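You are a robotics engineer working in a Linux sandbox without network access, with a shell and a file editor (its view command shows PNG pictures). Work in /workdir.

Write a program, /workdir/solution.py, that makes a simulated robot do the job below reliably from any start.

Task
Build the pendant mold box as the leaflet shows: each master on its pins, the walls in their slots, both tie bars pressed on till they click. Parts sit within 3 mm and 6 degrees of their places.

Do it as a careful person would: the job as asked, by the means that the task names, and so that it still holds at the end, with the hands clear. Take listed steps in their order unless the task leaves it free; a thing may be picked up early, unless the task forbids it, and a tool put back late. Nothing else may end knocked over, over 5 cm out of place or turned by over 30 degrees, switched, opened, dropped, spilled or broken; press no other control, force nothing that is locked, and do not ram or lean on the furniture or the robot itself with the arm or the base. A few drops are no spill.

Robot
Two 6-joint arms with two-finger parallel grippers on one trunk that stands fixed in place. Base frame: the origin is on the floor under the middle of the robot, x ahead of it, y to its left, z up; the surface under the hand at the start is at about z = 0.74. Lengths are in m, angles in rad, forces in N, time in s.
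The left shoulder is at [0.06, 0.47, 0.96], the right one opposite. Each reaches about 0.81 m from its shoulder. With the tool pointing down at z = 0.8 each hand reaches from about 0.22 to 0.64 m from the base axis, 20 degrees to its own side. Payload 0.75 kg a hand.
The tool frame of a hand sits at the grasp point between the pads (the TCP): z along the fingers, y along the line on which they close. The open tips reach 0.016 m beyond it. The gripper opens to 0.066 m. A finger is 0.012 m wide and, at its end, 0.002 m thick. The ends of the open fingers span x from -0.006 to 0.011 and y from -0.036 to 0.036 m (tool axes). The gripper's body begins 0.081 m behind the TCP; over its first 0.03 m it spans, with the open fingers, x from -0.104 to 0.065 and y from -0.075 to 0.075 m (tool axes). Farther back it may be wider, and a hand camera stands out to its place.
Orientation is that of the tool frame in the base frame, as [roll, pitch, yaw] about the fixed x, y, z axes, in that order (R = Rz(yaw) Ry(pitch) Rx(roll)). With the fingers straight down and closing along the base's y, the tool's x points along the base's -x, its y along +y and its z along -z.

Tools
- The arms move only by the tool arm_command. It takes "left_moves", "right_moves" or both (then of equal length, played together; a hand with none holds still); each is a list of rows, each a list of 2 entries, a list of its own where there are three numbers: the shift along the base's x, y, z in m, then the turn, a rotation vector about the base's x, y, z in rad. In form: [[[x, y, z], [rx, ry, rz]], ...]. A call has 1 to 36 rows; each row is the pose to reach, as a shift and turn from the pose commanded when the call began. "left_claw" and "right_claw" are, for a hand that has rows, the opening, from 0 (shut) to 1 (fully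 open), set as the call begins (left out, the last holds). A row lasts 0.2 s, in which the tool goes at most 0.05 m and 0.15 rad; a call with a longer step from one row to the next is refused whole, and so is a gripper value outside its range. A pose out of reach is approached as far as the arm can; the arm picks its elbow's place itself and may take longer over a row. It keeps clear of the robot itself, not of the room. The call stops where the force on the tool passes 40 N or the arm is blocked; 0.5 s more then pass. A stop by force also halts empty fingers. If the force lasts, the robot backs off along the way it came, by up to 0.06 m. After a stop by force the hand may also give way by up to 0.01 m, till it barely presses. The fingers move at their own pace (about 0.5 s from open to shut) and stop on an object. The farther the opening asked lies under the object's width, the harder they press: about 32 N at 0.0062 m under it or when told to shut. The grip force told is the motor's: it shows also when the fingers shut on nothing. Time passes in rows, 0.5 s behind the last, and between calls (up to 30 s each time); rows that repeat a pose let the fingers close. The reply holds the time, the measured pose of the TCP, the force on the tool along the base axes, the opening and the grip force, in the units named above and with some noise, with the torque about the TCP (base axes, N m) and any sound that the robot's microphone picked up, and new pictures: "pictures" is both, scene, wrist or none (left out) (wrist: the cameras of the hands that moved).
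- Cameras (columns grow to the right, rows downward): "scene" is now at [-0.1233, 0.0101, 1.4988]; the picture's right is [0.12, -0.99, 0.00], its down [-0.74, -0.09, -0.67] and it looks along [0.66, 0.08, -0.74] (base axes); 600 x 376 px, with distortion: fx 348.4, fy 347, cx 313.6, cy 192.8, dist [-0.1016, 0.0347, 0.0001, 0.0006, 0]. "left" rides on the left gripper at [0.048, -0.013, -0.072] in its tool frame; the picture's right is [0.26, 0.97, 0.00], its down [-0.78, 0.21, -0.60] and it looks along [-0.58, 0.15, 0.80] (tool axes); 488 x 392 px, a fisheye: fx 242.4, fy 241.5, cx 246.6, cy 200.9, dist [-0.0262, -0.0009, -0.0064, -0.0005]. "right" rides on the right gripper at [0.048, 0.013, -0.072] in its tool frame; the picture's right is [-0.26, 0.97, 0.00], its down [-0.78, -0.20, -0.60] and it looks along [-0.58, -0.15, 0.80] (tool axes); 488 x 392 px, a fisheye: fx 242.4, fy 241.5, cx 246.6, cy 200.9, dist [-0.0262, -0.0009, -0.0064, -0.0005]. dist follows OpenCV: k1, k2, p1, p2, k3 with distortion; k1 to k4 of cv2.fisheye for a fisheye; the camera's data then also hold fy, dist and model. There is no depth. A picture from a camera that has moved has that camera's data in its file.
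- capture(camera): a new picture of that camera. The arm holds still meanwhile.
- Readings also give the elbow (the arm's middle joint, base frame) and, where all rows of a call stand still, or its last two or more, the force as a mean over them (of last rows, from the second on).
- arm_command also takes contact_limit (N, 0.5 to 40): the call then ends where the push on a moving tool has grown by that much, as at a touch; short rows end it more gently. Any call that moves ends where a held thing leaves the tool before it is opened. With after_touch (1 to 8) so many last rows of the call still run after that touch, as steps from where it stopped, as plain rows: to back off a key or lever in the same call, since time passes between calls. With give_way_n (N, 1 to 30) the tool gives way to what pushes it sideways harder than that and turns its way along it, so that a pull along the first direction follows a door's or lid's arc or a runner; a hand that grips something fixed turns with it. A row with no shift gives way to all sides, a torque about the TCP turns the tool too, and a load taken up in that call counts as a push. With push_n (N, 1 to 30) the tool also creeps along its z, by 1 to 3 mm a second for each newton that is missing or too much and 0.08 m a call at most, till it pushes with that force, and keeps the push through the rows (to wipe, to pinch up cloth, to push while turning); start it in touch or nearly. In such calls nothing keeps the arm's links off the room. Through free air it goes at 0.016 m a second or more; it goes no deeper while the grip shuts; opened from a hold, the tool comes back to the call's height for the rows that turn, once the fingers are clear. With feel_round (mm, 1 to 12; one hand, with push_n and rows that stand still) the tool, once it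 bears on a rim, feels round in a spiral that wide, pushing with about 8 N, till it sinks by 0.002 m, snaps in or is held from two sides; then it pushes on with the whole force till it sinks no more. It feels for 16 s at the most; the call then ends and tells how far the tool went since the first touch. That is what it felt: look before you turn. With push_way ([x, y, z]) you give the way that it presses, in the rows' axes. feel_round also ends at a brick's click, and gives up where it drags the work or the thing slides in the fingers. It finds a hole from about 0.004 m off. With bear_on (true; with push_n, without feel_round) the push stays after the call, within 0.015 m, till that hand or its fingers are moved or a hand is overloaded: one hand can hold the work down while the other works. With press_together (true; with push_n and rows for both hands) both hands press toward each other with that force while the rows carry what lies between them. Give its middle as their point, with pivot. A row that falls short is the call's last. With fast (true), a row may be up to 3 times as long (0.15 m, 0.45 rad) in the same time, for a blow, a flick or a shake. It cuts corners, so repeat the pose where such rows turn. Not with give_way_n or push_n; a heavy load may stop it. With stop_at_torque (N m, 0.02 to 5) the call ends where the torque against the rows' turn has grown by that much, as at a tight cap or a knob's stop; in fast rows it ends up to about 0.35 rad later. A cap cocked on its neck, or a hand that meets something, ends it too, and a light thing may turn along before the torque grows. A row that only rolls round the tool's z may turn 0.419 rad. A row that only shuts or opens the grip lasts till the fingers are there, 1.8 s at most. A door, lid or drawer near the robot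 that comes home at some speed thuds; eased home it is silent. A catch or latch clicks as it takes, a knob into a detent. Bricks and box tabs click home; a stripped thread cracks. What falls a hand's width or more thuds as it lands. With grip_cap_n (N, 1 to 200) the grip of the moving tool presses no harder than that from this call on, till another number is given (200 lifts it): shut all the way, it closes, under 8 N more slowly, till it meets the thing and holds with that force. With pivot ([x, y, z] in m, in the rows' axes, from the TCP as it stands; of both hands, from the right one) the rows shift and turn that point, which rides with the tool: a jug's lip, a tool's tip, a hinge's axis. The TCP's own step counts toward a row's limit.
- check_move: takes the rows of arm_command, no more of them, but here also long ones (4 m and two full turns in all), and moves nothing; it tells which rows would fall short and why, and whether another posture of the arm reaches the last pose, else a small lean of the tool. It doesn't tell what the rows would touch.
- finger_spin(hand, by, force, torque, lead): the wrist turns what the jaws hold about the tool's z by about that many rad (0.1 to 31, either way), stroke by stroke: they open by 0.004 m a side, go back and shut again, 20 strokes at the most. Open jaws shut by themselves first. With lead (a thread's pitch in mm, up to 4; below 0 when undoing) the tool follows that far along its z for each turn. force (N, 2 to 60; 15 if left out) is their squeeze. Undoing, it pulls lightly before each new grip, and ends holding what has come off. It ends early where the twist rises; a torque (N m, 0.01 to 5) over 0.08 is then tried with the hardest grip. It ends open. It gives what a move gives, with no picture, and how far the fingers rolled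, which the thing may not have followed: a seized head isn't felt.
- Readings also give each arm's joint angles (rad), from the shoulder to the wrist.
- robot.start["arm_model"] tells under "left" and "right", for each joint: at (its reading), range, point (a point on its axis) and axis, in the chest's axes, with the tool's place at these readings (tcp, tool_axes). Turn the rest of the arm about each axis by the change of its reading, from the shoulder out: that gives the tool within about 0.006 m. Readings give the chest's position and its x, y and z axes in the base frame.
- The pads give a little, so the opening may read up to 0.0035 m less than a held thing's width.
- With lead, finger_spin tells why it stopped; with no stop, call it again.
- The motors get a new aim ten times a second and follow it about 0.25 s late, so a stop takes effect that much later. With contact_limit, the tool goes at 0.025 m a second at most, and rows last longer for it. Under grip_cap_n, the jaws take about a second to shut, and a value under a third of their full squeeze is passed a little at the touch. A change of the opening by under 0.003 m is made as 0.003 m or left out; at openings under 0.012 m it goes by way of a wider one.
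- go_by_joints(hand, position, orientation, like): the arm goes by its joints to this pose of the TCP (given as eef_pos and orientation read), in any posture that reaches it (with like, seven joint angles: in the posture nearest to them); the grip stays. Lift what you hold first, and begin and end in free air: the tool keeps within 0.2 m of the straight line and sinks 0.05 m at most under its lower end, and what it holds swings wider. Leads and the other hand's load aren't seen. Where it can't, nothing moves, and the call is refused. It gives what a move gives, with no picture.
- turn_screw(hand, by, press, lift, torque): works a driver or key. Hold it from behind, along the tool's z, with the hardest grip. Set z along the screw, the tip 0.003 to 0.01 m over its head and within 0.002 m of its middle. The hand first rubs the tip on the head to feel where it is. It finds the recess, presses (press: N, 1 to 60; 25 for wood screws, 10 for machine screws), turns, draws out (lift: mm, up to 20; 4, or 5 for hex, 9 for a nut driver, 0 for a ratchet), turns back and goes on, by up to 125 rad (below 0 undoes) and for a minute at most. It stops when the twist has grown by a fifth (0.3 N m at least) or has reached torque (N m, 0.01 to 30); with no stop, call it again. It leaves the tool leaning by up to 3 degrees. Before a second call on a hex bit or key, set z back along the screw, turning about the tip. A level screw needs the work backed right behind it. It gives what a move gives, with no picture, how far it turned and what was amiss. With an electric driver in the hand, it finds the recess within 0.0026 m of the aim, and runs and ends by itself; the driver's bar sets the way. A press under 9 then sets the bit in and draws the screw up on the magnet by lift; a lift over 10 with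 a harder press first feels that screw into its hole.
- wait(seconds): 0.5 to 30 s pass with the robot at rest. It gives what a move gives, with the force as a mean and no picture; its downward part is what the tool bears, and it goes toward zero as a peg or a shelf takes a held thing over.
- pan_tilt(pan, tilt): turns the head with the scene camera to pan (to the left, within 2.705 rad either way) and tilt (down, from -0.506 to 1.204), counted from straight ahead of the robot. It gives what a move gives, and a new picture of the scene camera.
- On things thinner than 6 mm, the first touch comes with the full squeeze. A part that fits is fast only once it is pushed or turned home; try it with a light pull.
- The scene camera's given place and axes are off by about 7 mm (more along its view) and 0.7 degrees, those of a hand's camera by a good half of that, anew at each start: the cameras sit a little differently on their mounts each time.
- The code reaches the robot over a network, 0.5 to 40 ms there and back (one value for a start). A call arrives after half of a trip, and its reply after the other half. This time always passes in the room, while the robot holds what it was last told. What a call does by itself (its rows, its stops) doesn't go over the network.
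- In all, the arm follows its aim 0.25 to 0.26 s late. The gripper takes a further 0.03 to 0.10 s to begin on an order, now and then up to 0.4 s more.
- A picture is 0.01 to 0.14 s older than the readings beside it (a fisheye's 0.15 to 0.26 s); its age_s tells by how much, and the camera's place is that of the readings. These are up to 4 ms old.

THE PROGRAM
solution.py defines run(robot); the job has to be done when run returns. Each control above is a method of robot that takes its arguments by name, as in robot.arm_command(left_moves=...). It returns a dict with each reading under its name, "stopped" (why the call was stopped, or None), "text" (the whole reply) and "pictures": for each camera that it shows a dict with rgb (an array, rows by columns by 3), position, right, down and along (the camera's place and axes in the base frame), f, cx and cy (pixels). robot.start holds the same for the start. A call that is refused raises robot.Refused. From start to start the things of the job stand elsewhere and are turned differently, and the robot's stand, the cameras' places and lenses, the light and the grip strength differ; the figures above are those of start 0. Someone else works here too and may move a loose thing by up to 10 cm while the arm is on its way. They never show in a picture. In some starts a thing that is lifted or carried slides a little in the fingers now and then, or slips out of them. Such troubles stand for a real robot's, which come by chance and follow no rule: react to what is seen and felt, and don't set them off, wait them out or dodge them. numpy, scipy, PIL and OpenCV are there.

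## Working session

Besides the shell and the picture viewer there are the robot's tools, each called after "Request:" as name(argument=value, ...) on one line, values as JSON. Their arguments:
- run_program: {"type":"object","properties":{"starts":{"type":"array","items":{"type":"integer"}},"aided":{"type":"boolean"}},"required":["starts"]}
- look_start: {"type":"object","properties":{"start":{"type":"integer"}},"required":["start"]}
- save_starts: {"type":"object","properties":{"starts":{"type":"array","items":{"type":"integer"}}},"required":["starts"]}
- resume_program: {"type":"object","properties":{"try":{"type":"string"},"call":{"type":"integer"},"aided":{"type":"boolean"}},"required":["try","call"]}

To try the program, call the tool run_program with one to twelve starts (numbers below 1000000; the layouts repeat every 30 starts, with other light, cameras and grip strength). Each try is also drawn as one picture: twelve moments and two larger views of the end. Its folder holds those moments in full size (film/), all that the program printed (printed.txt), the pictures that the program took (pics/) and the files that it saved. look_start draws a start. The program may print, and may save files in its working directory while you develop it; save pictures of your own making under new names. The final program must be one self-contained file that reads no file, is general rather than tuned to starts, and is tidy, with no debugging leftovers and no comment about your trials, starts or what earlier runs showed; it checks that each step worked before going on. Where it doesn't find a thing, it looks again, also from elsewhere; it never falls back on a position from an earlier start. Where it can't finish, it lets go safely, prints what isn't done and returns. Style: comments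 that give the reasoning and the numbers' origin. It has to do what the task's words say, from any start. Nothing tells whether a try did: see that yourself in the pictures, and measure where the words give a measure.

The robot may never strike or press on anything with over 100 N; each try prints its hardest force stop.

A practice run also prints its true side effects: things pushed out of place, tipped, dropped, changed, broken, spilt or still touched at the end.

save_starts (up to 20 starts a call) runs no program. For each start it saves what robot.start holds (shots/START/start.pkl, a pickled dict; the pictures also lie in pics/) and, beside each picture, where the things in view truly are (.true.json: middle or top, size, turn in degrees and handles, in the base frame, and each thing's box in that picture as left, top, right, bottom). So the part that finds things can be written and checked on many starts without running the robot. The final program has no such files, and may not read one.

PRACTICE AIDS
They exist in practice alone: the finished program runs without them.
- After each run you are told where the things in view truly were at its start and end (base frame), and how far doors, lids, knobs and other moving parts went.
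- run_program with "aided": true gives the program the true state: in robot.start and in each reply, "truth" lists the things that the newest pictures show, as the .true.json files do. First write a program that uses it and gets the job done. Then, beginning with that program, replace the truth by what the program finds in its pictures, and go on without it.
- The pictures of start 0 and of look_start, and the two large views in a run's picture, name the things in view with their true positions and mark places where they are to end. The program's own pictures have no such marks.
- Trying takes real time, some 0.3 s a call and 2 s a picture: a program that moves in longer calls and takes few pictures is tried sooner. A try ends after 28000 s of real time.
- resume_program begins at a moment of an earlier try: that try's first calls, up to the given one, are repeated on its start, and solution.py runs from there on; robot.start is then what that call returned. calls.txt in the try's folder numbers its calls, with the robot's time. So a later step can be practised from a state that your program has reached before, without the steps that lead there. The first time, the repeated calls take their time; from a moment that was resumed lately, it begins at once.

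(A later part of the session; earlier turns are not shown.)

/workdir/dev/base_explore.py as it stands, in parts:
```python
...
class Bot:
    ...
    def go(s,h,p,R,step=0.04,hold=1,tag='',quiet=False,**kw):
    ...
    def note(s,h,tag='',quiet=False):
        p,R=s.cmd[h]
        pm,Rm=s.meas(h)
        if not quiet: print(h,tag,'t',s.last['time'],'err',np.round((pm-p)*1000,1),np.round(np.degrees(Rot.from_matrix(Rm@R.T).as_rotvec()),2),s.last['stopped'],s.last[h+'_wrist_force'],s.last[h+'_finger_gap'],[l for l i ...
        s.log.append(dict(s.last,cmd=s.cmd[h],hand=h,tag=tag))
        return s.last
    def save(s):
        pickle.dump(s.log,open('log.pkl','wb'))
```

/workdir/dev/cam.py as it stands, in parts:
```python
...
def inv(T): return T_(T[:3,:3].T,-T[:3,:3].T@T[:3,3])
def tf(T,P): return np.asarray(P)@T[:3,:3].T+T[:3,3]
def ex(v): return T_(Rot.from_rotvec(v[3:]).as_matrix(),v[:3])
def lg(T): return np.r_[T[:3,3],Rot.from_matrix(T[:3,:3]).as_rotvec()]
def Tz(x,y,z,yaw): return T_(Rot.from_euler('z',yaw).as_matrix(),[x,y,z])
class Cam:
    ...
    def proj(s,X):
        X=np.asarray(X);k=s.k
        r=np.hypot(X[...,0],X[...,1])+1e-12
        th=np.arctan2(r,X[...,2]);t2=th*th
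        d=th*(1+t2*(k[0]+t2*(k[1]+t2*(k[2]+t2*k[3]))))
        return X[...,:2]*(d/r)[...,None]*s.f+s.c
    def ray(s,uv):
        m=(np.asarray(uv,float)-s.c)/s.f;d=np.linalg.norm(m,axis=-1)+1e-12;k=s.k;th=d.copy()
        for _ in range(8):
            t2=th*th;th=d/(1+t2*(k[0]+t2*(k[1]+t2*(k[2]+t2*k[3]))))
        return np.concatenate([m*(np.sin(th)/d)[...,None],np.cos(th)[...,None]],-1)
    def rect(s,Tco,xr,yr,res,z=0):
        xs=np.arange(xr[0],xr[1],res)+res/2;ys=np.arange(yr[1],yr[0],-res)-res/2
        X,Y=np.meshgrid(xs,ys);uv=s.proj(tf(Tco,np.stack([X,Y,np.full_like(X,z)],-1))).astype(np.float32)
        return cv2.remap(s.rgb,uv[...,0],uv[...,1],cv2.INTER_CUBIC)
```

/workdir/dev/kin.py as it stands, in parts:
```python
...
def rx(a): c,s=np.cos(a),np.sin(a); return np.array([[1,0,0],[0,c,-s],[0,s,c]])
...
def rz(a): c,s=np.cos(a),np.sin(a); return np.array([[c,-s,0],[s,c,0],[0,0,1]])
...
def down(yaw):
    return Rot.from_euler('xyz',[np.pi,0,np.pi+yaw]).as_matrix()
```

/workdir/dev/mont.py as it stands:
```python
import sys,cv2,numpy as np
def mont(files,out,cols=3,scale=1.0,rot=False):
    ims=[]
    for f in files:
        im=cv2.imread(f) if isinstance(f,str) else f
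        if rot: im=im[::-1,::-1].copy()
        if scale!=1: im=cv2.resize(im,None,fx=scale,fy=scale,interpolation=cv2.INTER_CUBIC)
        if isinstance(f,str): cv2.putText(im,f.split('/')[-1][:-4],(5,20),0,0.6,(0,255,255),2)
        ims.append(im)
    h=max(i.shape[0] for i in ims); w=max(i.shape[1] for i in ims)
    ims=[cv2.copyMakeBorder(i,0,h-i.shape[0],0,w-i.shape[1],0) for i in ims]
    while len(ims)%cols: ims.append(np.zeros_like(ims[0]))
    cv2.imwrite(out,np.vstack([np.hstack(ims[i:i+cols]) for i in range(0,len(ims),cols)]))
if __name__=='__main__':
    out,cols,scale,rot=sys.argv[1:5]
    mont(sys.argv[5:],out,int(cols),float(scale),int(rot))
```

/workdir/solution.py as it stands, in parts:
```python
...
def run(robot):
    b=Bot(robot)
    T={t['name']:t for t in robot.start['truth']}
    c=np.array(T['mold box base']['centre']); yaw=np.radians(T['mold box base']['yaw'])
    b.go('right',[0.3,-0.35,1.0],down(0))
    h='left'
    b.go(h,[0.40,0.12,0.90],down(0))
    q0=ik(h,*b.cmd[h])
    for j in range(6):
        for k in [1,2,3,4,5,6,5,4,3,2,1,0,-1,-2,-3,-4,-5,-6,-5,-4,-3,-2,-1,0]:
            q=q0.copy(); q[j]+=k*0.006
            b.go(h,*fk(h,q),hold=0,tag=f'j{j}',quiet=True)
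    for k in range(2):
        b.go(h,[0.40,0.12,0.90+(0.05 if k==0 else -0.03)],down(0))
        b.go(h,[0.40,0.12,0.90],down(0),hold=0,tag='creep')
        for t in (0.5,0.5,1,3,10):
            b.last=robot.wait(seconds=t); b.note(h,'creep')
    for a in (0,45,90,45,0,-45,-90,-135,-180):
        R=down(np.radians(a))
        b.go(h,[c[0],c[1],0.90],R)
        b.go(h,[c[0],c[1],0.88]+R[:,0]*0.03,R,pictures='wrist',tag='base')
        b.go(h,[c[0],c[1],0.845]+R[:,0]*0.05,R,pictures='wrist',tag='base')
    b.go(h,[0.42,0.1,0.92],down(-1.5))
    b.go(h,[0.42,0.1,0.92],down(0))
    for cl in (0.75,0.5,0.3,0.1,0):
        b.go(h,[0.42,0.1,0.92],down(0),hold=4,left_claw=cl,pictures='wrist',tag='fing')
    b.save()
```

View /workdir/v/c.png

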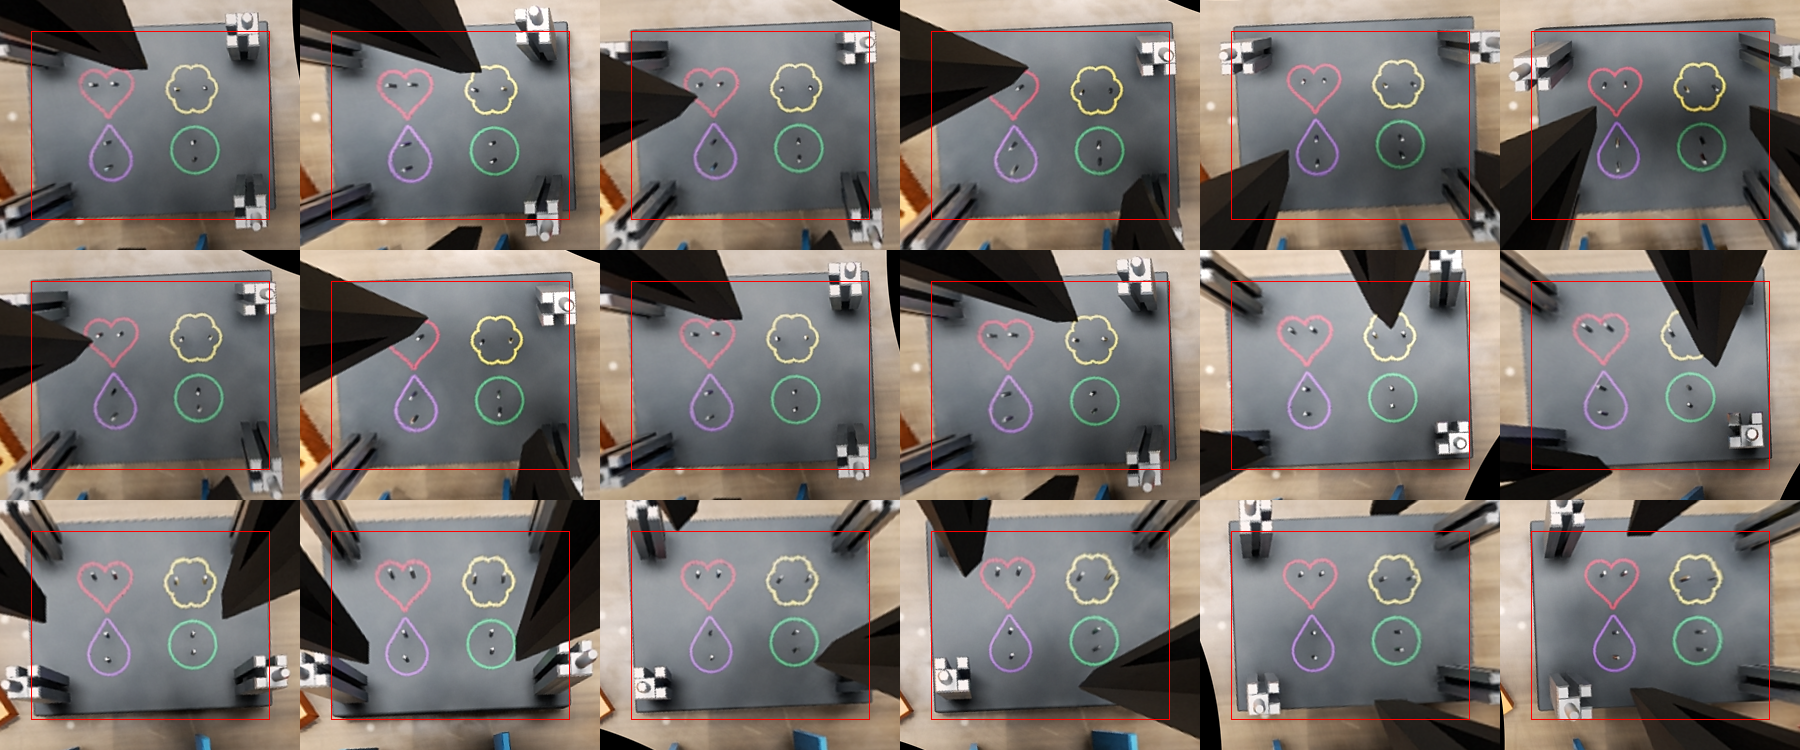

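```bash
cd /workdir; cat > dev/acq.py <<'E'
import sys; sys.path.insert(0,'dev')
from cam import *; from mont import mont
import pickle
from scipy.optimize import least_squares
from scipy.ndimage import gaussian_filter1d
np.set_printoptions(precision=2,suppress=True,linewidth=200)
cams=[];T0=[]
for run,B in (('005_start16',Tz(.347,.072,.752,np.radians(179))),('004_start0',Tz(.521,.095,.752,np.radians(18)))):
    for i,r in enumerate(pickle.load(open(f'runs/{run}/log.pkl','rb'))):
        if r.get('pictures') and 'left' in r['pictures'] and (r.get('tag')=='base' or (run[:3]=='004' and i in (1,4,5,8,11,14,15))):
            c=Cam(r['pictures']['left']);cams.append(c);T0.append(inv(c.T)@B)
for c in cams:
    c.g=cv2.GaussianBlur(c.rgb.astype(np.float32),(0,0),0.6)
    m=(cv2.blur(c.rgb,(3,3)).max(2)<58).astype(np.uint8)
    m=cv2.morphologyEx(m,cv2.MORPH_OPEN,np.ones((7,7)))
    c.bad=cv2.dilate(m,np.ones((11,11)))>0
def resample(P,ds,closed=True):
    Q=np.vstack([P,P[:1]]) if closed else P
    s=np.r_[0,np.cumsum(np.linalg.norm(np.diff(Q,axis=0),axis=1))]
    t=np.linspace(0,s[-1],int(s[-1]/ds),endpoint=False)
    return np.stack([np.interp(t,s,Q[:,k]) for k in range(P.shape[1])],1)
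def meas(c,T,P,D,kind,rng):
    uv=c.proj(tf(T,P));t=c.proj(tf(T,P+D*1e-4))-uv;t/=np.linalg.norm(t,axis=1)[:,None];n=np.c_[-t[:,1],t[:,0]]
    s=np.arange(-rng-3,rng+3.01,0.25)
    Q=uv[:,None]+n[:,None]*s[None,:,None]
    pr=cv2.remap(c.g,Q[...,0].astype(np.float32),Q[...,1].astype(np.float32),cv2.INTER_CUBIC)
    if kind=='ridge':
        v=pr.mean(2)+(0.7*(pr.max(2)-pr.min(2)) if rng>3 else 0)
        resp=gaussian_filter1d(v,2,axis=1)-0.5*(np.roll(v,12,1)+np.roll(v,-12,1))
    else:
        v=pr[...,0]
        resp=gaussian_filter1d(v,2,axis=1,order=1)*8
    resp=resp[:,12:-12];s=s[12:-12]
    k=resp.argmax(1);i=np.arange(len(k));kk=k.clip(1,len(s)-2)
    a,b,d=resp[i,kk-1],resp[i,kk],resp[i,kk+1]
    off=s[kk]+0.25*np.clip(0.5*(a-d)/(a-2*b+d-1e-9),-1,1)
    ui=uv.round().astype(int);ins=(ui[:,0]>4)&(ui[:,0]<483)&(ui[:,1]>4)&(ui[:,1]<387)
    ok=ins&(k==kk)&(b>12)&~c.bad[ui[:,1].clip(0,391),ui[:,0].clip(0,487)]
    return uv+n*off[:,None],n,ok
def edges(T):
    C=inv(T)[:3,3];P=[];D=[]
    for a,b,nrm in (((-.095,-.075),(.095,-.075),(0,-1)),((.095,-.075),(.095,.075),(1,0)),((.095,.075),(-.095,.075),(0,1)),((-.095,.075),(-.095,-.075),(-1,0))):
        a=np.array(a);b=np.array(b)
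        if (C[:2]-a)@nrm>-0.003: continue
        for t in np.linspace(0.05,.95,50): P.append([*(a+(b-a)*t),0]);D.append([*(b-a)/np.linalg.norm(b-a),0])
    return np.array(P),np.array(D)
def tang(P):
    D=np.roll(P,-1,0)-np.roll(P,1,0);return D/np.linalg.norm(D,axis=1)[:,None]
def fit(c,T,rings,rngs):
    for rng in rngs:
        Ps=[];M=[];N=[]
        for P,D,k in [(R,tang(R),'ridge') for R in rings]+[(*edges(T),'step')]:
            m,n,ok=meas(c,T,P,D,k,rng);Ps.append(P[ok]);M.append(m[ok]);N.append(n[ok])
        Ps,M,N=map(np.vstack,(Ps,M,N))
        f=lambda v:((c.proj(tf(T@ex(v),Ps))-M)*N).sum(1)
        r=least_squares(f,np.zeros(6),loss='cauchy',f_scale=max(.3,rng/6),x_scale=[1,1,1,10,10,10]);T=T@ex(r.x)
    return T,np.median(abs(r.fun)),len(Ps)
if __name__=='__main__':
    t=np.linspace(0,2*np.pi,200,endpoint=False)
    heart=np.c_[16*np.sin(t)**3,13*np.cos(t)-5*np.cos(2*t)-2*np.cos(3*t)-np.cos(4*t)+2.5]*.00133+[-.034,.024]
    disc=np.c_[np.cos(t),np.sin(t)]*.019+[.034,-.024]
    fl=np.c_[np.cos(t),np.sin(t)]*(.0165+.0035*abs(np.cos(3*t)))[:,None]+[.034,.024]
    a=np.linspace(2.55,2*np.pi+.6,50);td=np.vstack([np.c_[np.cos(a),np.sin(a)]*.0163+[-.034,-.030],[[-.034,-.002]]])
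    rings=[np.c_[r,np.zeros(len(r))] for r in (resample(x,.0012) for x in (heart,fl,td,disc))]
    Ts=list(T0)
    for it in range(6):
        E=[]
        for i,c in enumerate(cams):
            Ts[i],e,n=fit(c,Ts[i],rings,[14,10,7,4] if it==0 else [6,4,2.5]);E.append(e)
        print(np.array(E))
        for R in rings:
            D=tang(R);Nn=np.c_[-D[:,1],D[:,0]];O=[]
            for c,T in zip(cams,Ts):
                m,n,ok=meas(c,T,R,D,'ridge',5 if it<2 else 2.5)
                Ti=inv(T);d=c.ray(m)@Ti[:3,:3].T;X=Ti[:3,3]-d*(Ti[2,3]/d[:,2:])
                O.append(np.where(ok,((X-R)[:,:2]*Nn).sum(1),np.nan))
            o=np.nan_to_num(np.nanmedian(O,0));R[:,:2]+=Nn*gaussian_filter1d(o,.8,mode='wrap')[:,None]
        rings=[resample(R,.0012) for R in rings]
    pickle.dump((Ts,rings),open('dev/acq.pkl','wb'))
    A=[]
    for c,T in zip(cams,Ts):
        im=c.rect(T,(-.1,.1),(-.08,.08),.000125).astype(np.float32)
        b=Cam(dict(c.P,rgb=c.bad.astype(np.uint8)*255)).rect(T,(-.1,.1),(-.08,.08),.000125)
        im[(b>0)|(im.sum(2)==0)]=np.nan;A.append(im)
    im=np.nan_to_num(np.nanmedian(A,0)).astype(np.uint8)[:,:,::-1].copy()
    cv2.imwrite('v/plate.png',im)
    for R in rings:
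        for p in R: cv2.circle(im,(int((p[0]+.1)/.000125),int((.08-p[1])/.000125)),1,(0,0,0),-1)
        print(R.min(0)*1000,R.max(0)*1000)
    cv2.rectangle(im,(40,40),(1560,1240),(0,0,255),1)
    cv2.imwrite('v/c.png',im)
    for T,t0 in zip(Ts,T0): print(lg(inv(t0)@T)*[1e3,1e3,1e3,57.3,57.3,57.3])
E
python3 dev/acq.py
```

```text
bash:  1349 Killed                     python3 dev/acq.py
```

View /workdir/v/c.png

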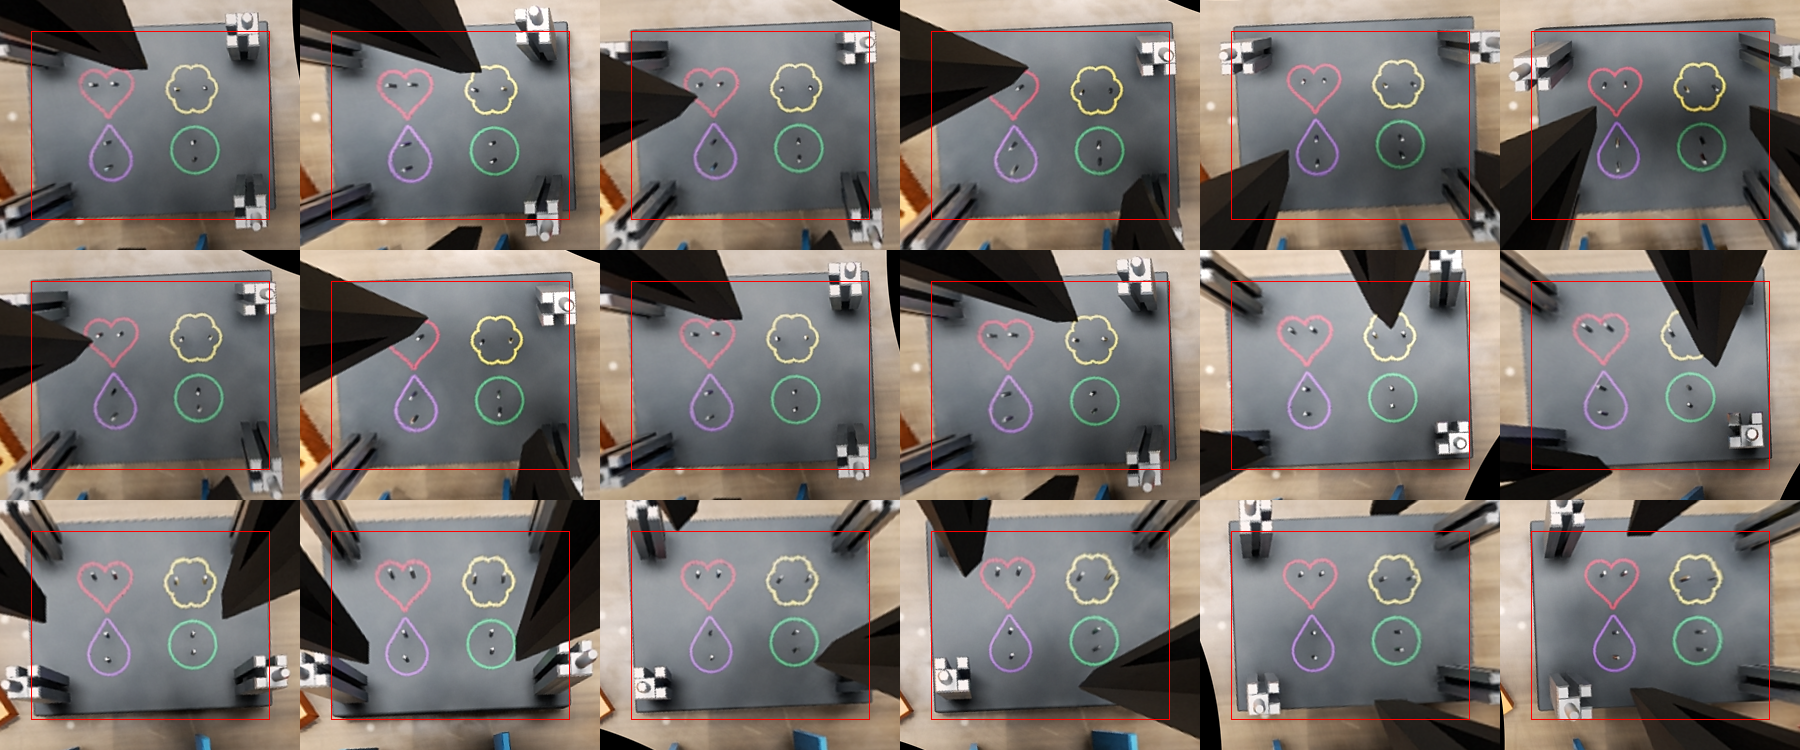

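```bash
cd /workdir; free -m; python3 - <<'E'
s=open('dev/acq.py').read()
s=s.replace(".000125).astype(np.float32)",".000125).astype(np.float16)")
s=s.replace("im=np.nan_to_num(np.nanmedian(A,0)).astype(np.uint8)[:,:,::-1].copy()","im=np.vstack([np.nan_to_num(np.nanmedian(np.array([a[k:k+64] for a in A],np.float32),0)).astype(np.uint8) for k in range(0,1280,64)])[:,:,::-1].copy()")
open('dev/acq.py','w').write(s)
E
time python3 -W ignore dev/acq.py
```

```text
               total        used        free      shared  buff/cache   available
Mem:            3984         239        3836          13          65        3745
Swap:              0           0           0
[0.59 0.46 0.45 0.43 0.47 0.43 0.44 0.42 0.56 0.48 0.49 0.55 0.46 0.42 0.52 0.42 0.45 0.46 0.72 0.44 0.43 0.36 0.45 0.52 0.59]
[0.18 0.11 0.19 0.16 0.13 0.14 0.18 0.16 0.19 0.11 0.24 0.23 0.12 0.12 0.19 0.21 0.17 0.13 0.45 0.13 0.15 0.23 0.17 0.16 0.16]
[0.15 0.1  0.16 0.15 0.11 0.12 0.16 0.15 0.15 0.09 0.17 0.2  0.12 0.11 0.16 0.18 0.13 0.11 0.5  0.12 0.14 0.19 0.15 0.12 0.13]
[0.14 0.09 0.14 0.13 0.08 0.1  0.14 0.12 0.15 0.09 0.15 0.18 0.1  0.1  0.13 0.14 0.12 0.09 0.4  0.11 0.14 0.17 0.15 0.1  0.1 ]
[0.13 0.1  0.12 0.12 0.08 0.09 0.12 0.11 0.14 0.09 0.12 0.15 0.1  0.11 0.12 0.13 0.11 0.1  0.42 0.12 0.13 0.16 0.15 0.09 0.09]
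[0.12 0.1  0.11 0.11 0.07 0.09 0.11 0.11 0.13 0.1  0.12 0.14 0.09 0.11 0.11 0.12 0.11 0.1  0.48 0.12 0.13 0.15 0.15 0.09 0.09]
[-53.61   5.42   0.  ] [-12.71  41.87   0.  ]
[13.89  6.12  0.  ] [52.77 42.39  0.  ]
[-49.27 -45.05   0.  ] [-17.4   -1.91   0.  ]
[ 14.73 -42.62   0.  ] [51.7  -5.59  0.  ]
[ 2.3   2.85  3.26  1.68 -0.06  2.55]
[2.08 2.1  2.91 1.75 0.19 2.59]
[5.01 4.7  2.75 2.11 0.08 2.59]
[5.71 2.95 2.61 2.04 0.08 2.68]
[5.96 7.41 1.41 1.71 0.49 2.53]
[6.85 5.41 1.44 1.66 0.44 2.62]
[4.9  4.74 2.51 2.04 0.03 2.61]
[5.65 2.98 2.27 1.99 0.05 2.66]
[ 2.87  3.22  3.18  1.63 -0.06  2.52]
[2.36 1.99 2.82 1.73 0.18 2.6 ]
[ 0.39  3.94  2.85  1.28 -0.16  2.58]
[-0.72  3.58  4.41  1.31 -0.09  2.56]
[-0.24  6.28  2.8   1.1   0.52  2.57]
[-1.49  6.14  2.96  0.98  0.61  2.66]
[0.71 8.52 2.15 0.77 0.85 2.53]
[-0.06  8.81  3.24  0.7   0.93  2.61]
[1.76 9.89 2.91 0.97 1.1  2.57]
[ 2.95 10.1   1.68  1.05  0.77  2.55]
[-13.37  10.54  19.93  -8.89 -40.83   4.48]
[ 1.21 -9.09  3.81 -2.29  0.63  1.33]
[ 1.63 -4.06  5.49 -2.03  0.53  1.68]
[-1.34 -8.37  6.14 -1.11  0.61  1.55]
[ 1.63 -4.25  6.01 -2.08  0.58  1.73]
[-2.78 -0.33  3.44 -1.83 -0.02  1.55]
[-2.5   1.    4.27 -1.84 -0.17  1.62]
real	0m17.226s
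user	0m16.526s
sys	0m1.369s
```

View /workdir/v/c.png

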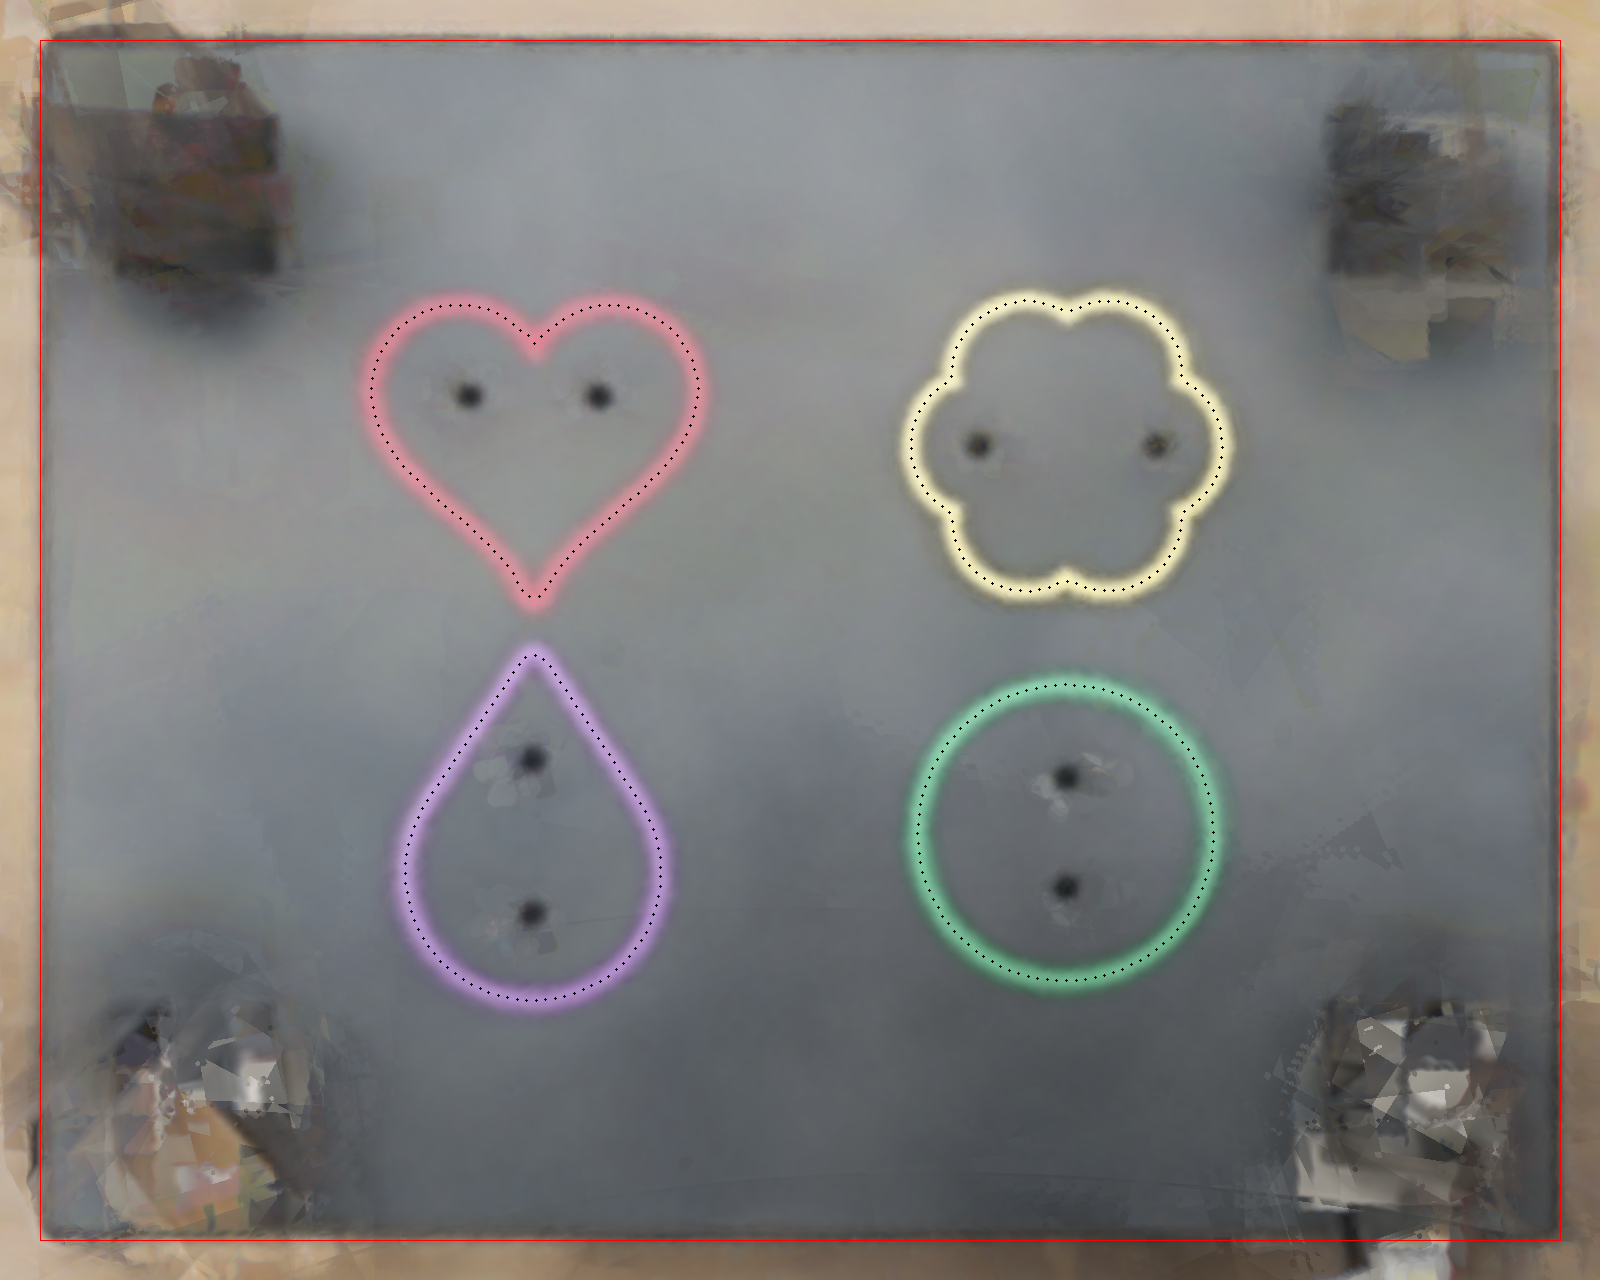

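```bash
cd /workdir; cat > dev/acq2.py <<'E'
from acq import *
import acq
Ts,rings=pickle.load(open('dev/acq.pkl','rb'))
del Ts[18],cams[18]
# bring the frame to the outlines' own symmetry and design scale
cen=[(R.min(0)+R.max(0))/2 for R in rings]
print(np.array(cen)*1000)
def sweep(x0,y0,half,zs,res,sym=False):
    ims=[]
    for z in zs:
        A=[]
        for c,T in zip(cams,Ts):
            for sx,sy in ([(1,1),(-1,1),(1,-1),(-1,-1)] if sym else [(1,1)]):
                x,y=x0*sx,y0*sy
                uv=c.proj(tf(T,[x,y,z]))
                if not(25<uv[0]<463 and 25<uv[1]<367) or c.bad[int(uv[1]),int(uv[0])]: continue
                C=inv(T)[:3,3]-[x,y,z]
                if np.linalg.norm(C)>0.17: continue
                im=c.rect(T,(x-half,x+half-res/2),(y-half+res/2,y+half),res,z)
                A.append(im[::sy,::sx])
        im=np.median(A,0).astype(np.uint8)[:,:,::-1].copy()
        cv2.putText(im,f'{z*1000:.1f} n{len(A)}',(5,15),0,.5,(0,255,255),1);ims.append(im)
    return ims
if __name__=='__main__':
    ims=sweep(.075,.055,.015,np.arange(.044,.066,.002),.0001,True)+sweep(-.033,.028,.015,np.arange(.003,.0101,.001),.0001)[:7]
    mont(ims,'v/c.png',6)
E
time python3 -W ignore dev/acq2.py
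```

```text
[[-33.16  23.65   0.  ]
 [ 33.33  24.26   0.  ]
 [-33.34 -23.48   0.  ]
 [ 33.21 -24.11   0.  ]]
real	0m3.259s
user	0m3.226s
sys	0m0.236s
```

View /workdir/v/c.png

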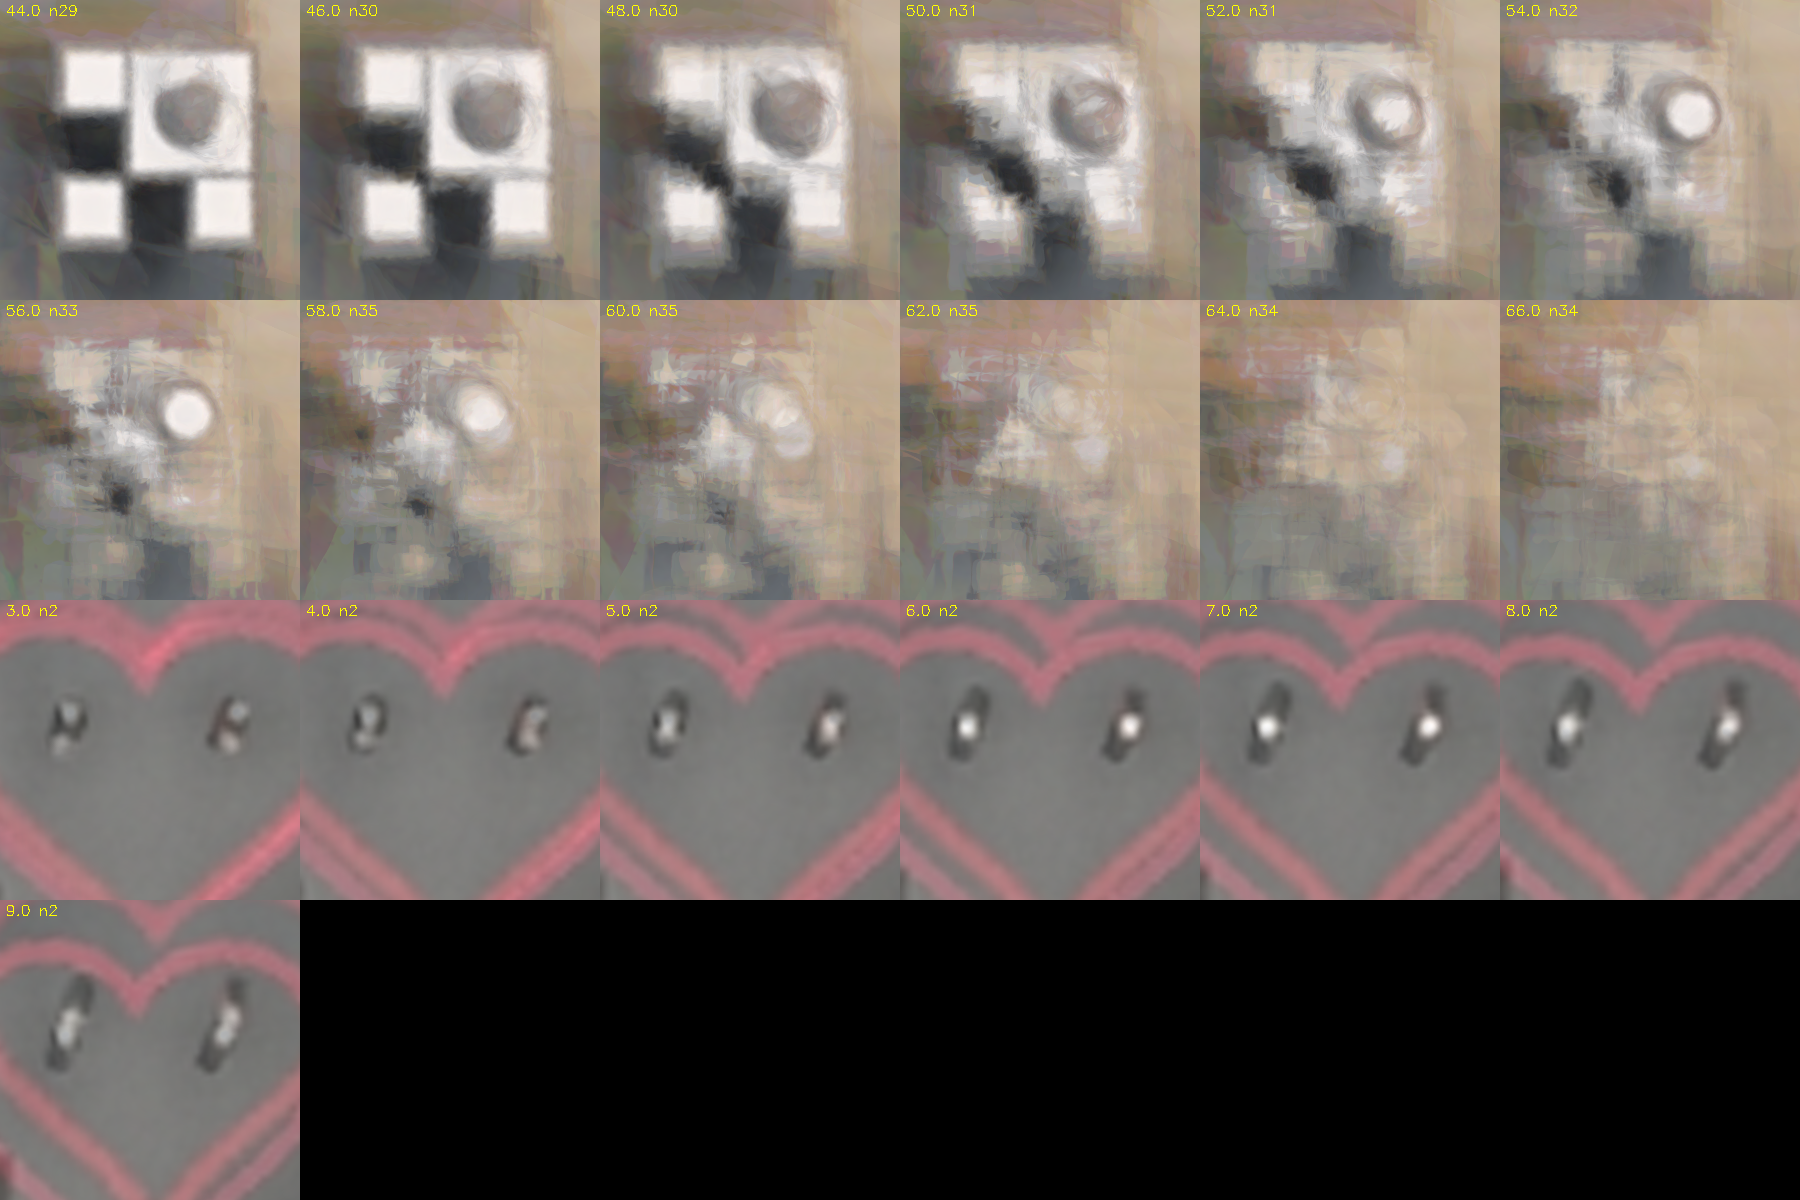

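```bash
cd /workdir
cat dev/kin.py dev/base_explore.py > solution.py; cat >> solution.py <<'E'
def run(robot):
    b=Bot(robot)
    T={t['name']:t for t in robot.start['truth']}
    c=np.array(T['mold box base']['centre']); yaw=np.radians(T['mold box base']['yaw'])
    h='left'
    b.go('right',[0.33,-0.13,0.95],down(0))
    b.go(h,[0.36,0.10,0.88],down(0))
    R=rx(0.9)@down(np.pi/2)
    b.go('right',[0.36,-0.14,0.92],down(np.pi/2))
    b.go('right',[0.36,-0.08,0.90],rx(0.7)@down(np.pi/2),pictures='wrist',tag='grip')
    for a in (0.78,1.57,0,-1.57,-3.14,-1.57):
        b.go(h,[0.36,0.10,0.88],down(a))
        b.last=dict(b.last,pictures=robot.capture(camera='right')['pictures']);b.note(h,'grip')
    b.go(h,[0.36,0.10,0.88],down(0))
    b.go('right',[0.33,-0.25,0.95],down(1.0))
    for k in range(15): b.go(h,[0.36,0.10,0.88],down(0),hold=0,tag='jit')
    for k in range(8): b.go(h,[0.36,0.10,0.88],down(0),hold=10,tag='jit2')
    # stiffness: press shut fingers on the plate
    b.go(h,[0.347,0.072,0.80],down(0),left_claw=0,hold=3)
    for z in (.785,.78,.775,.77,.765,.76,.755,.75,.74,.73,.72,.70,.68,.70,.72,.74,.76,.78,.80):
        b.go(h,[0.347,0.072,z],down(0),tag=f'press{z}',pictures='wrist' if z in (.78,.76,.72,.68) else 'none')
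    b.go(h,[0.347,0.072,0.87],down(0),left_claw=0.7)
    post=c+rz(yaw)@[-.075,.055,0]
    b.go(h,[post[0],post[1],0.85],down(0),pictures='wrist')
    b.go(h,[post[0],post[1],0.795],down(0),pictures='wrist')
    b.go(h,[post[0],post[1],0.795],down(0),hold=5,left_claw=0,pictures='wrist')
    for k in range(1,5):
        b.go(h,[post[0]+.005*k,post[1]-.02*k,0.795],down(0),step=.005,pictures='wrist')
    b.go(h,[post[0]+.02,post[1]-.08,0.795],down(0),hold=3,left_claw=.7)
    b.go(h,[post[0]+.02,post[1]-.08,0.9],down(0),pictures='wrist')
    b.save()
E
```

```text
(no output)
```

Request:
run_program(starts=[16], aided=true)

```text
start 16: the program ran to its end; ended at 91 s after 66 calls; force stops 2, the hardest at 51 N; side effects: none; picture: runs/006_start16/film.png
truly, at the start (base frame, m): mold box base middle [0.347, 0.072, 0.776], turned 179.0 degrees; heart master middle [0.197, 0.178, 0.746], turned 90.0 degrees; flower master middle [0.383, -0.166, 0.746], turned 161.0 degrees; teardrop master middle [0.232, -0.053, 0.746], turned -110.0 degrees; disc master middle [0.246, -0.167, 0.746], turned 56.0 degrees; long mold wall middle [0.309, 0.238, 0.77], turned -87.0 degrees; short mold wall middle [0.359, 0.241, 0.77], turned -87.0 degrees; long mold wall middle [0.409, 0.243, 0.77], turned -87.0 degrees; short mold wall middle [0.459, 0.246, 0.77], turned -87.0 degrees; tie bar middle [0.493, -0.195, 0.747], turned -149.0 degrees; tie bar middle [0.506, 0.09, 0.747], turned -150.0 degrees; wall rack middle [0.384, 0.242, 0.749], turned -87.0 degrees; pendant mold box leaflet middle [0.71, 0.041, 0.873], turned -85.0 degrees
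truly, at the end (base frame, m): mold box base middle [0.347, 0.072, 0.776], turned 179.0 degrees; flower master middle [0.383, -0.166, 0.746], turned 161.0 degrees; teardrop master middle [0.232, -0.053, 0.746], turned -110.0 degrees; disc master middle [0.246, -0.167, 0.746], turned 56.0 degrees; long mold wall middle [0.309, 0.238, 0.77], turned -87.0 degrees; short mold wall middle [0.359, 0.241, 0.77], turned -87.0 degrees; long mold wall middle [0.409, 0.243, 0.77], turned -87.0 degrees; short mold wall middle [0.459, 0.246, 0.77], turned -87.0 degrees; tie bar middle [0.493, -0.195, 0.747], turned -149.0 degrees; tie bar middle [0.506, 0.09, 0.747], turned -150.0 degrees; wall rack middle [0.384, 0.242, 0.749], turned -87.0 degrees; pendant mold box leaflet middle [0.71, 0.041, 0.873], turned -85.0 degrees
] [0.32 0.29 0.02] None [-5.4, 8.7, 22.3] 0.0 []
left press0.75 t 73.3 err [ 1.2  1.7 22.4] [0.32 0.29 0.02] None [-7.2, 11.2, 30.1] 0.0 []
left press0.74 t 74.3 err [ 2.   2.7 33. ] [ 0.38  0.17 -0.02] stopped in row 2 (left hand): the force on the tool passed its limit at 44 N (the readings are from after the stop); the commanded pose is now the measured one [-0.7, 0.4, -0.7] 0.0 []
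left press0.73 t 75.3 err [ 3.   1.  42.7] [-0.03 -0.11  0.03] None [-3.6, 5.2, 9.5] 0.0 []
left press0.72 t 76.2 err [ 3.1  0.8 52.5] [-0.09 -0.23  0.03] None [-9.8, 11.0, 23.7] 0.0 []
left press0.7 t 77.1 err [ 3.   1.1 72.8] [ 0.09 -0.23 -0.09] stopped in row 2 (left hand): the force on the tool passed its limit at 51 N (the readings are from after the stop); the commanded pose is now the measured one [-1.2, 2.2, 2.8] 0.0 []
left press0.68 t 78.0 err [ 3.7 -0.3 92.5] [-0.32 -0.4  -0.15] None [-9.6, 13.2, 25.0] 0.0 []
left press0.7 t 79.0 err [ 3.5  0.5 72.8] [ 0.03 -0.29 -0.21] None [-0.4, 1.1, 0.1] 0.0 []
left press0.72 t 79.9 err [ 0.9  4.4 62. ] [ 1.01  0.4  -0.21] None [0.4, 0.0, -0.8] 0.0 []
left press0.74 t 80.8 err [ 0.7  4.6 62.2] [ 1.01  0.4  -0.21] None [0.5, 0.1, -0.7] 0.0 []
left press0.76 t 81.7 err [ 1.   4.4 60.1] [ 1.07  0.51 -0.21] None [-0.6, -0.2, -0.3] 0.0 []
left press0.78 t 82.7 err [ 2.   3.4 60.1] [ 1.18  0.51 -0.1 ] None [-0.8, -0.2, -1.3] 0.0 []
left press0.8 t 83.6 err [ 2.8  2.5 60.7] [ 1.07  0.4  -0.09] None [0.1, -1.1, -1.5] 0.0 []
left  t 84.8 err [ 3.8 -1.4 60.7] [ 0.84  0.69 -0.1 ] None [0.3, 0.0, -2.2] 0.0467 []
left  t 86.3 err [ 1.  -3.5 67.6] [ 0.21 -0.   -0.09] None [-2.8, 1.9, 0.7] 0.0467 []
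left  t 87.4 err [ 1.4 -3.6 58.5] [ 0.61  0.34 -0.21] None [4.5, -5.1, -0.4] 0.0467 []
left  t 89.4 err [ 0.7 -2.3 58.1] [ 0.78  0.57 -0.32] None [2.4, -3.1, -1.2] 0.0 []
left  t 90.9 err [ 4.5  6.7 71. ] [ 0.03 -0.11 -0.32] None [-1.2, 1.4, -0.5] 0.0 ['left hand out of reach, approached as far as the arm can: row 5 (row 5: joint 2 at its end (1 is at the shoulder); short by 0.007 m and 0.0 rad)']
unreachable [np.float64(0.43102869478267875), np.float64(-0.02430055371639779), 0.795] None
unreachable [np.float64(0.43602869478267875), np.float64(-0.04430055371639779), 0.795] None
unreachable [np.float64(0.44102869478267875), np.float64(-0.06430055371639778), 0.795] None
unreachable [np.float64(0.44102869478267875), np.float64(-0.06430055371639778), 0.795] None
unreachable [np.float64(0.44102869478267875), np.float64(-0.06430055371639778), 0.9] None
```

```bash
cd /workdir; grep -E "jit|press0.7[5-9]" runs/006_start16/printed.txt | cut -c1-110; P=runs/006_start16/pics; ls $P; python3 dev/mont.py v/c.png 4 1 0 $(ls $P/*right.png | tail -n +2)
```

```text
left jit t 32.3 err [-1.   2.9 -1.3] [ 1.12  0.86 -0.21] None [-1.1, 0.8, -0.3] 0.0661 []
left jit t 33.1 err [-1.   2.8 -1.2] [ 1.12  0.86 -0.21] None [-0.5, 1.3, 0.3] 0.0661 []
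left jit t 33.8 err [-0.9  2.8 -1.2] [ 1.12  0.86 -0.21] None [0.2, 1.7, -0.1] 0.0661 []
left jit t 34.5 err [-0.9  2.8 -1.2] [ 1.12  0.86 -0.21] None [-0.2, 0.9, -0.1] 0.0661 []
left jit t 35.2 err [-0.9  2.7 -1.2] [ 1.12  0.86 -0.21] None [0.2, 0.7, -0.6] 0.0661 []
left jit t 36.0 err [-0.9  2.7 -1.1] [ 1.12  0.86 -0.21] None [-0.3, 0.1, -0.4] 0.0661 []
left jit t 36.7 err [-0.9  2.7 -1.1] [ 1.12  0.86 -0.21] None [-0.4, 0.8, -0.2] 0.0661 []
left jit t 37.4 err [-0.9  2.6 -1.1] [ 1.12  0.86 -0.21] None [-0.5, 1.0, -0.4] 0.0661 []
left jit t 38.1 err [-0.9  2.6 -1.1] [ 1.12  0.86 -0.21] None [-0.5, 0.9, 0.0] 0.0661 []
left jit t 38.8 err [-0.8  2.6 -1.1] [ 1.12  0.86 -0.21] None [-1.1, 0.8, -0.1] 0.0661 []
left jit t 39.6 err [-0.8  2.6 -1.1] [ 1.12  0.86 -0.21] None [0.4, 1.5, 0.5] 0.0661 []
left jit t 40.3 err [-0.9  2.7 -0.8] [ 1.12  0.86 -0.21] None [-1.0, 0.7, 0.1] 0.0661 []
left jit t 41.0 err [-0.9  2.7 -0.8] [ 1.12  0.86 -0.21] None [-0.2, 0.4, -0.6] 0.0661 []
left jit t 41.7 err [-0.9  2.7 -0.8] [ 1.12  0.86 -0.21] None [-1.0, 0.4, -0.1] 0.0661 []
left jit t 42.5 err [-0.9  2.7 -0.7] [ 1.12  0.86 -0.21] None [0.2, 0.4, 0.1] 0.0661 []
left jit2 t 45.2 err [-0.9  2.6 -0.7] [ 1.12  0.86 -0.21] None [0.5, 0.7, 0.8] 0.0661 []
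left jit2 t 47.9 err [-0.9  2.6 -0.7] [ 1.12  0.86 -0.21] None [-0.4, -0.2, -0.6] 0.0661 []
left jit2 t 50.6 err [-0.9  2.5 -0.7] [ 1.12  0.86 -0.21] None [-0.4, -0.6, -0.4] 0.0661 []
left jit2 t 53.3 err [-0.9  2.5 -0.8] [ 1.12  0.86 -0.21] None [-0.3, 0.9, 0.3] 0.0661 []
left jit2 t 56.1 err [-0.9  2.5 -0.8] [ 1.12  0.86 -0.21] None [-0.9, 0.8, 0.2] 0.0661 []
left jit2 t 58.8 err [-0.9  2.4 -0.8] [ 1.12  0.86 -0.21] None [-0.8, 0.0, -0.1] 0.0661 []
left jit2 t 61.5 err [-0.9  2.4 -0.8] [ 1.12  0.86 -0.21] None [-0.5, 0.8, -0.3] 0.0661 []
left jit2 t 64.2 err [-0.9  2.4 -0.8] [ 1.12  0.86 -0.21] None [-0.1, 0.7, 0.0] 0.0661 []
left press0.785 t 66.9 err [1.  2.1 5.2] [0.43 0.52 0.03] None [-0.4, 0.3, 0.4] 0.0 []
left press0.78 t 67.8 err [0.9 2.1 3.8] [0.49 0.52 0.03] None [0.7, -1.1, 0.5] 0.0 []
left press0.775 t 68.7 err [1. 2. 4.] [0.43 0.52 0.03] None [1.0, 0.2, 0.4] 0.0 []
left press0.77 t 69.6 err [1.1 1.6 4.9] [0.32 0.4  0.03] None [-0.5, -0.7, 1.4] 0.0 []
left press0.765 t 70.6 err [1.  1.9 7.7] [0.32 0.4  0.03] None [0.0, 1.0, 8.9] 0.0 []
left press0.76 t 71.5 err [ 1.1  1.9 12.6] [0.32 0.29 0.02] None [-2.6, 4.4, 15.0] 0.0 []
left press0.755 t 72.4 err [ 1.2  1.8 17.5] [0.32 0.29 0.02] None [-5.4, 8.7, 22.3] 0.0 []
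left press0.75 t 73.3 err [ 1.2  1.7 22.4] [0.32 0.29 0.02] None [-7.2, 11.2, 30.1] 0.0 []
left press0.76 t 81.7 err [ 1.   4.4 60.1] [ 1.07  0.51 -0.21] None [-0.6, -0.2, -0.3] 0.0 []
left press0.78 t 82.7 err [ 2.   3.4 60.1] [ 1.18  0.51 -0.1 ] None [-0.8, -0.2, -1.3] 0.0 []
000_left.json
000_left.png
000_right.json
000_right.png
000_scene.json
000_scene.png
005_right.json
005_right.png
007_right.json
007_right.png
010_right.json
010_right.png
012_right.json
012_right.png
015_right.json
015_right.png
017_right.json
017_right.png
020_right.json
020_right.png
055_left.json
055_left.png
060_left.json
060_left.png
066_left.json
066_left.png
068_left.json
068_left.png
070_left.json
070_left.png
073_left.json
073_left.png
074_left.json
074_left.png
077_left.json
077_left.png
079_left.json
079_left.png
080_left.json
080_left.png
081_left.json
081_left.png
```

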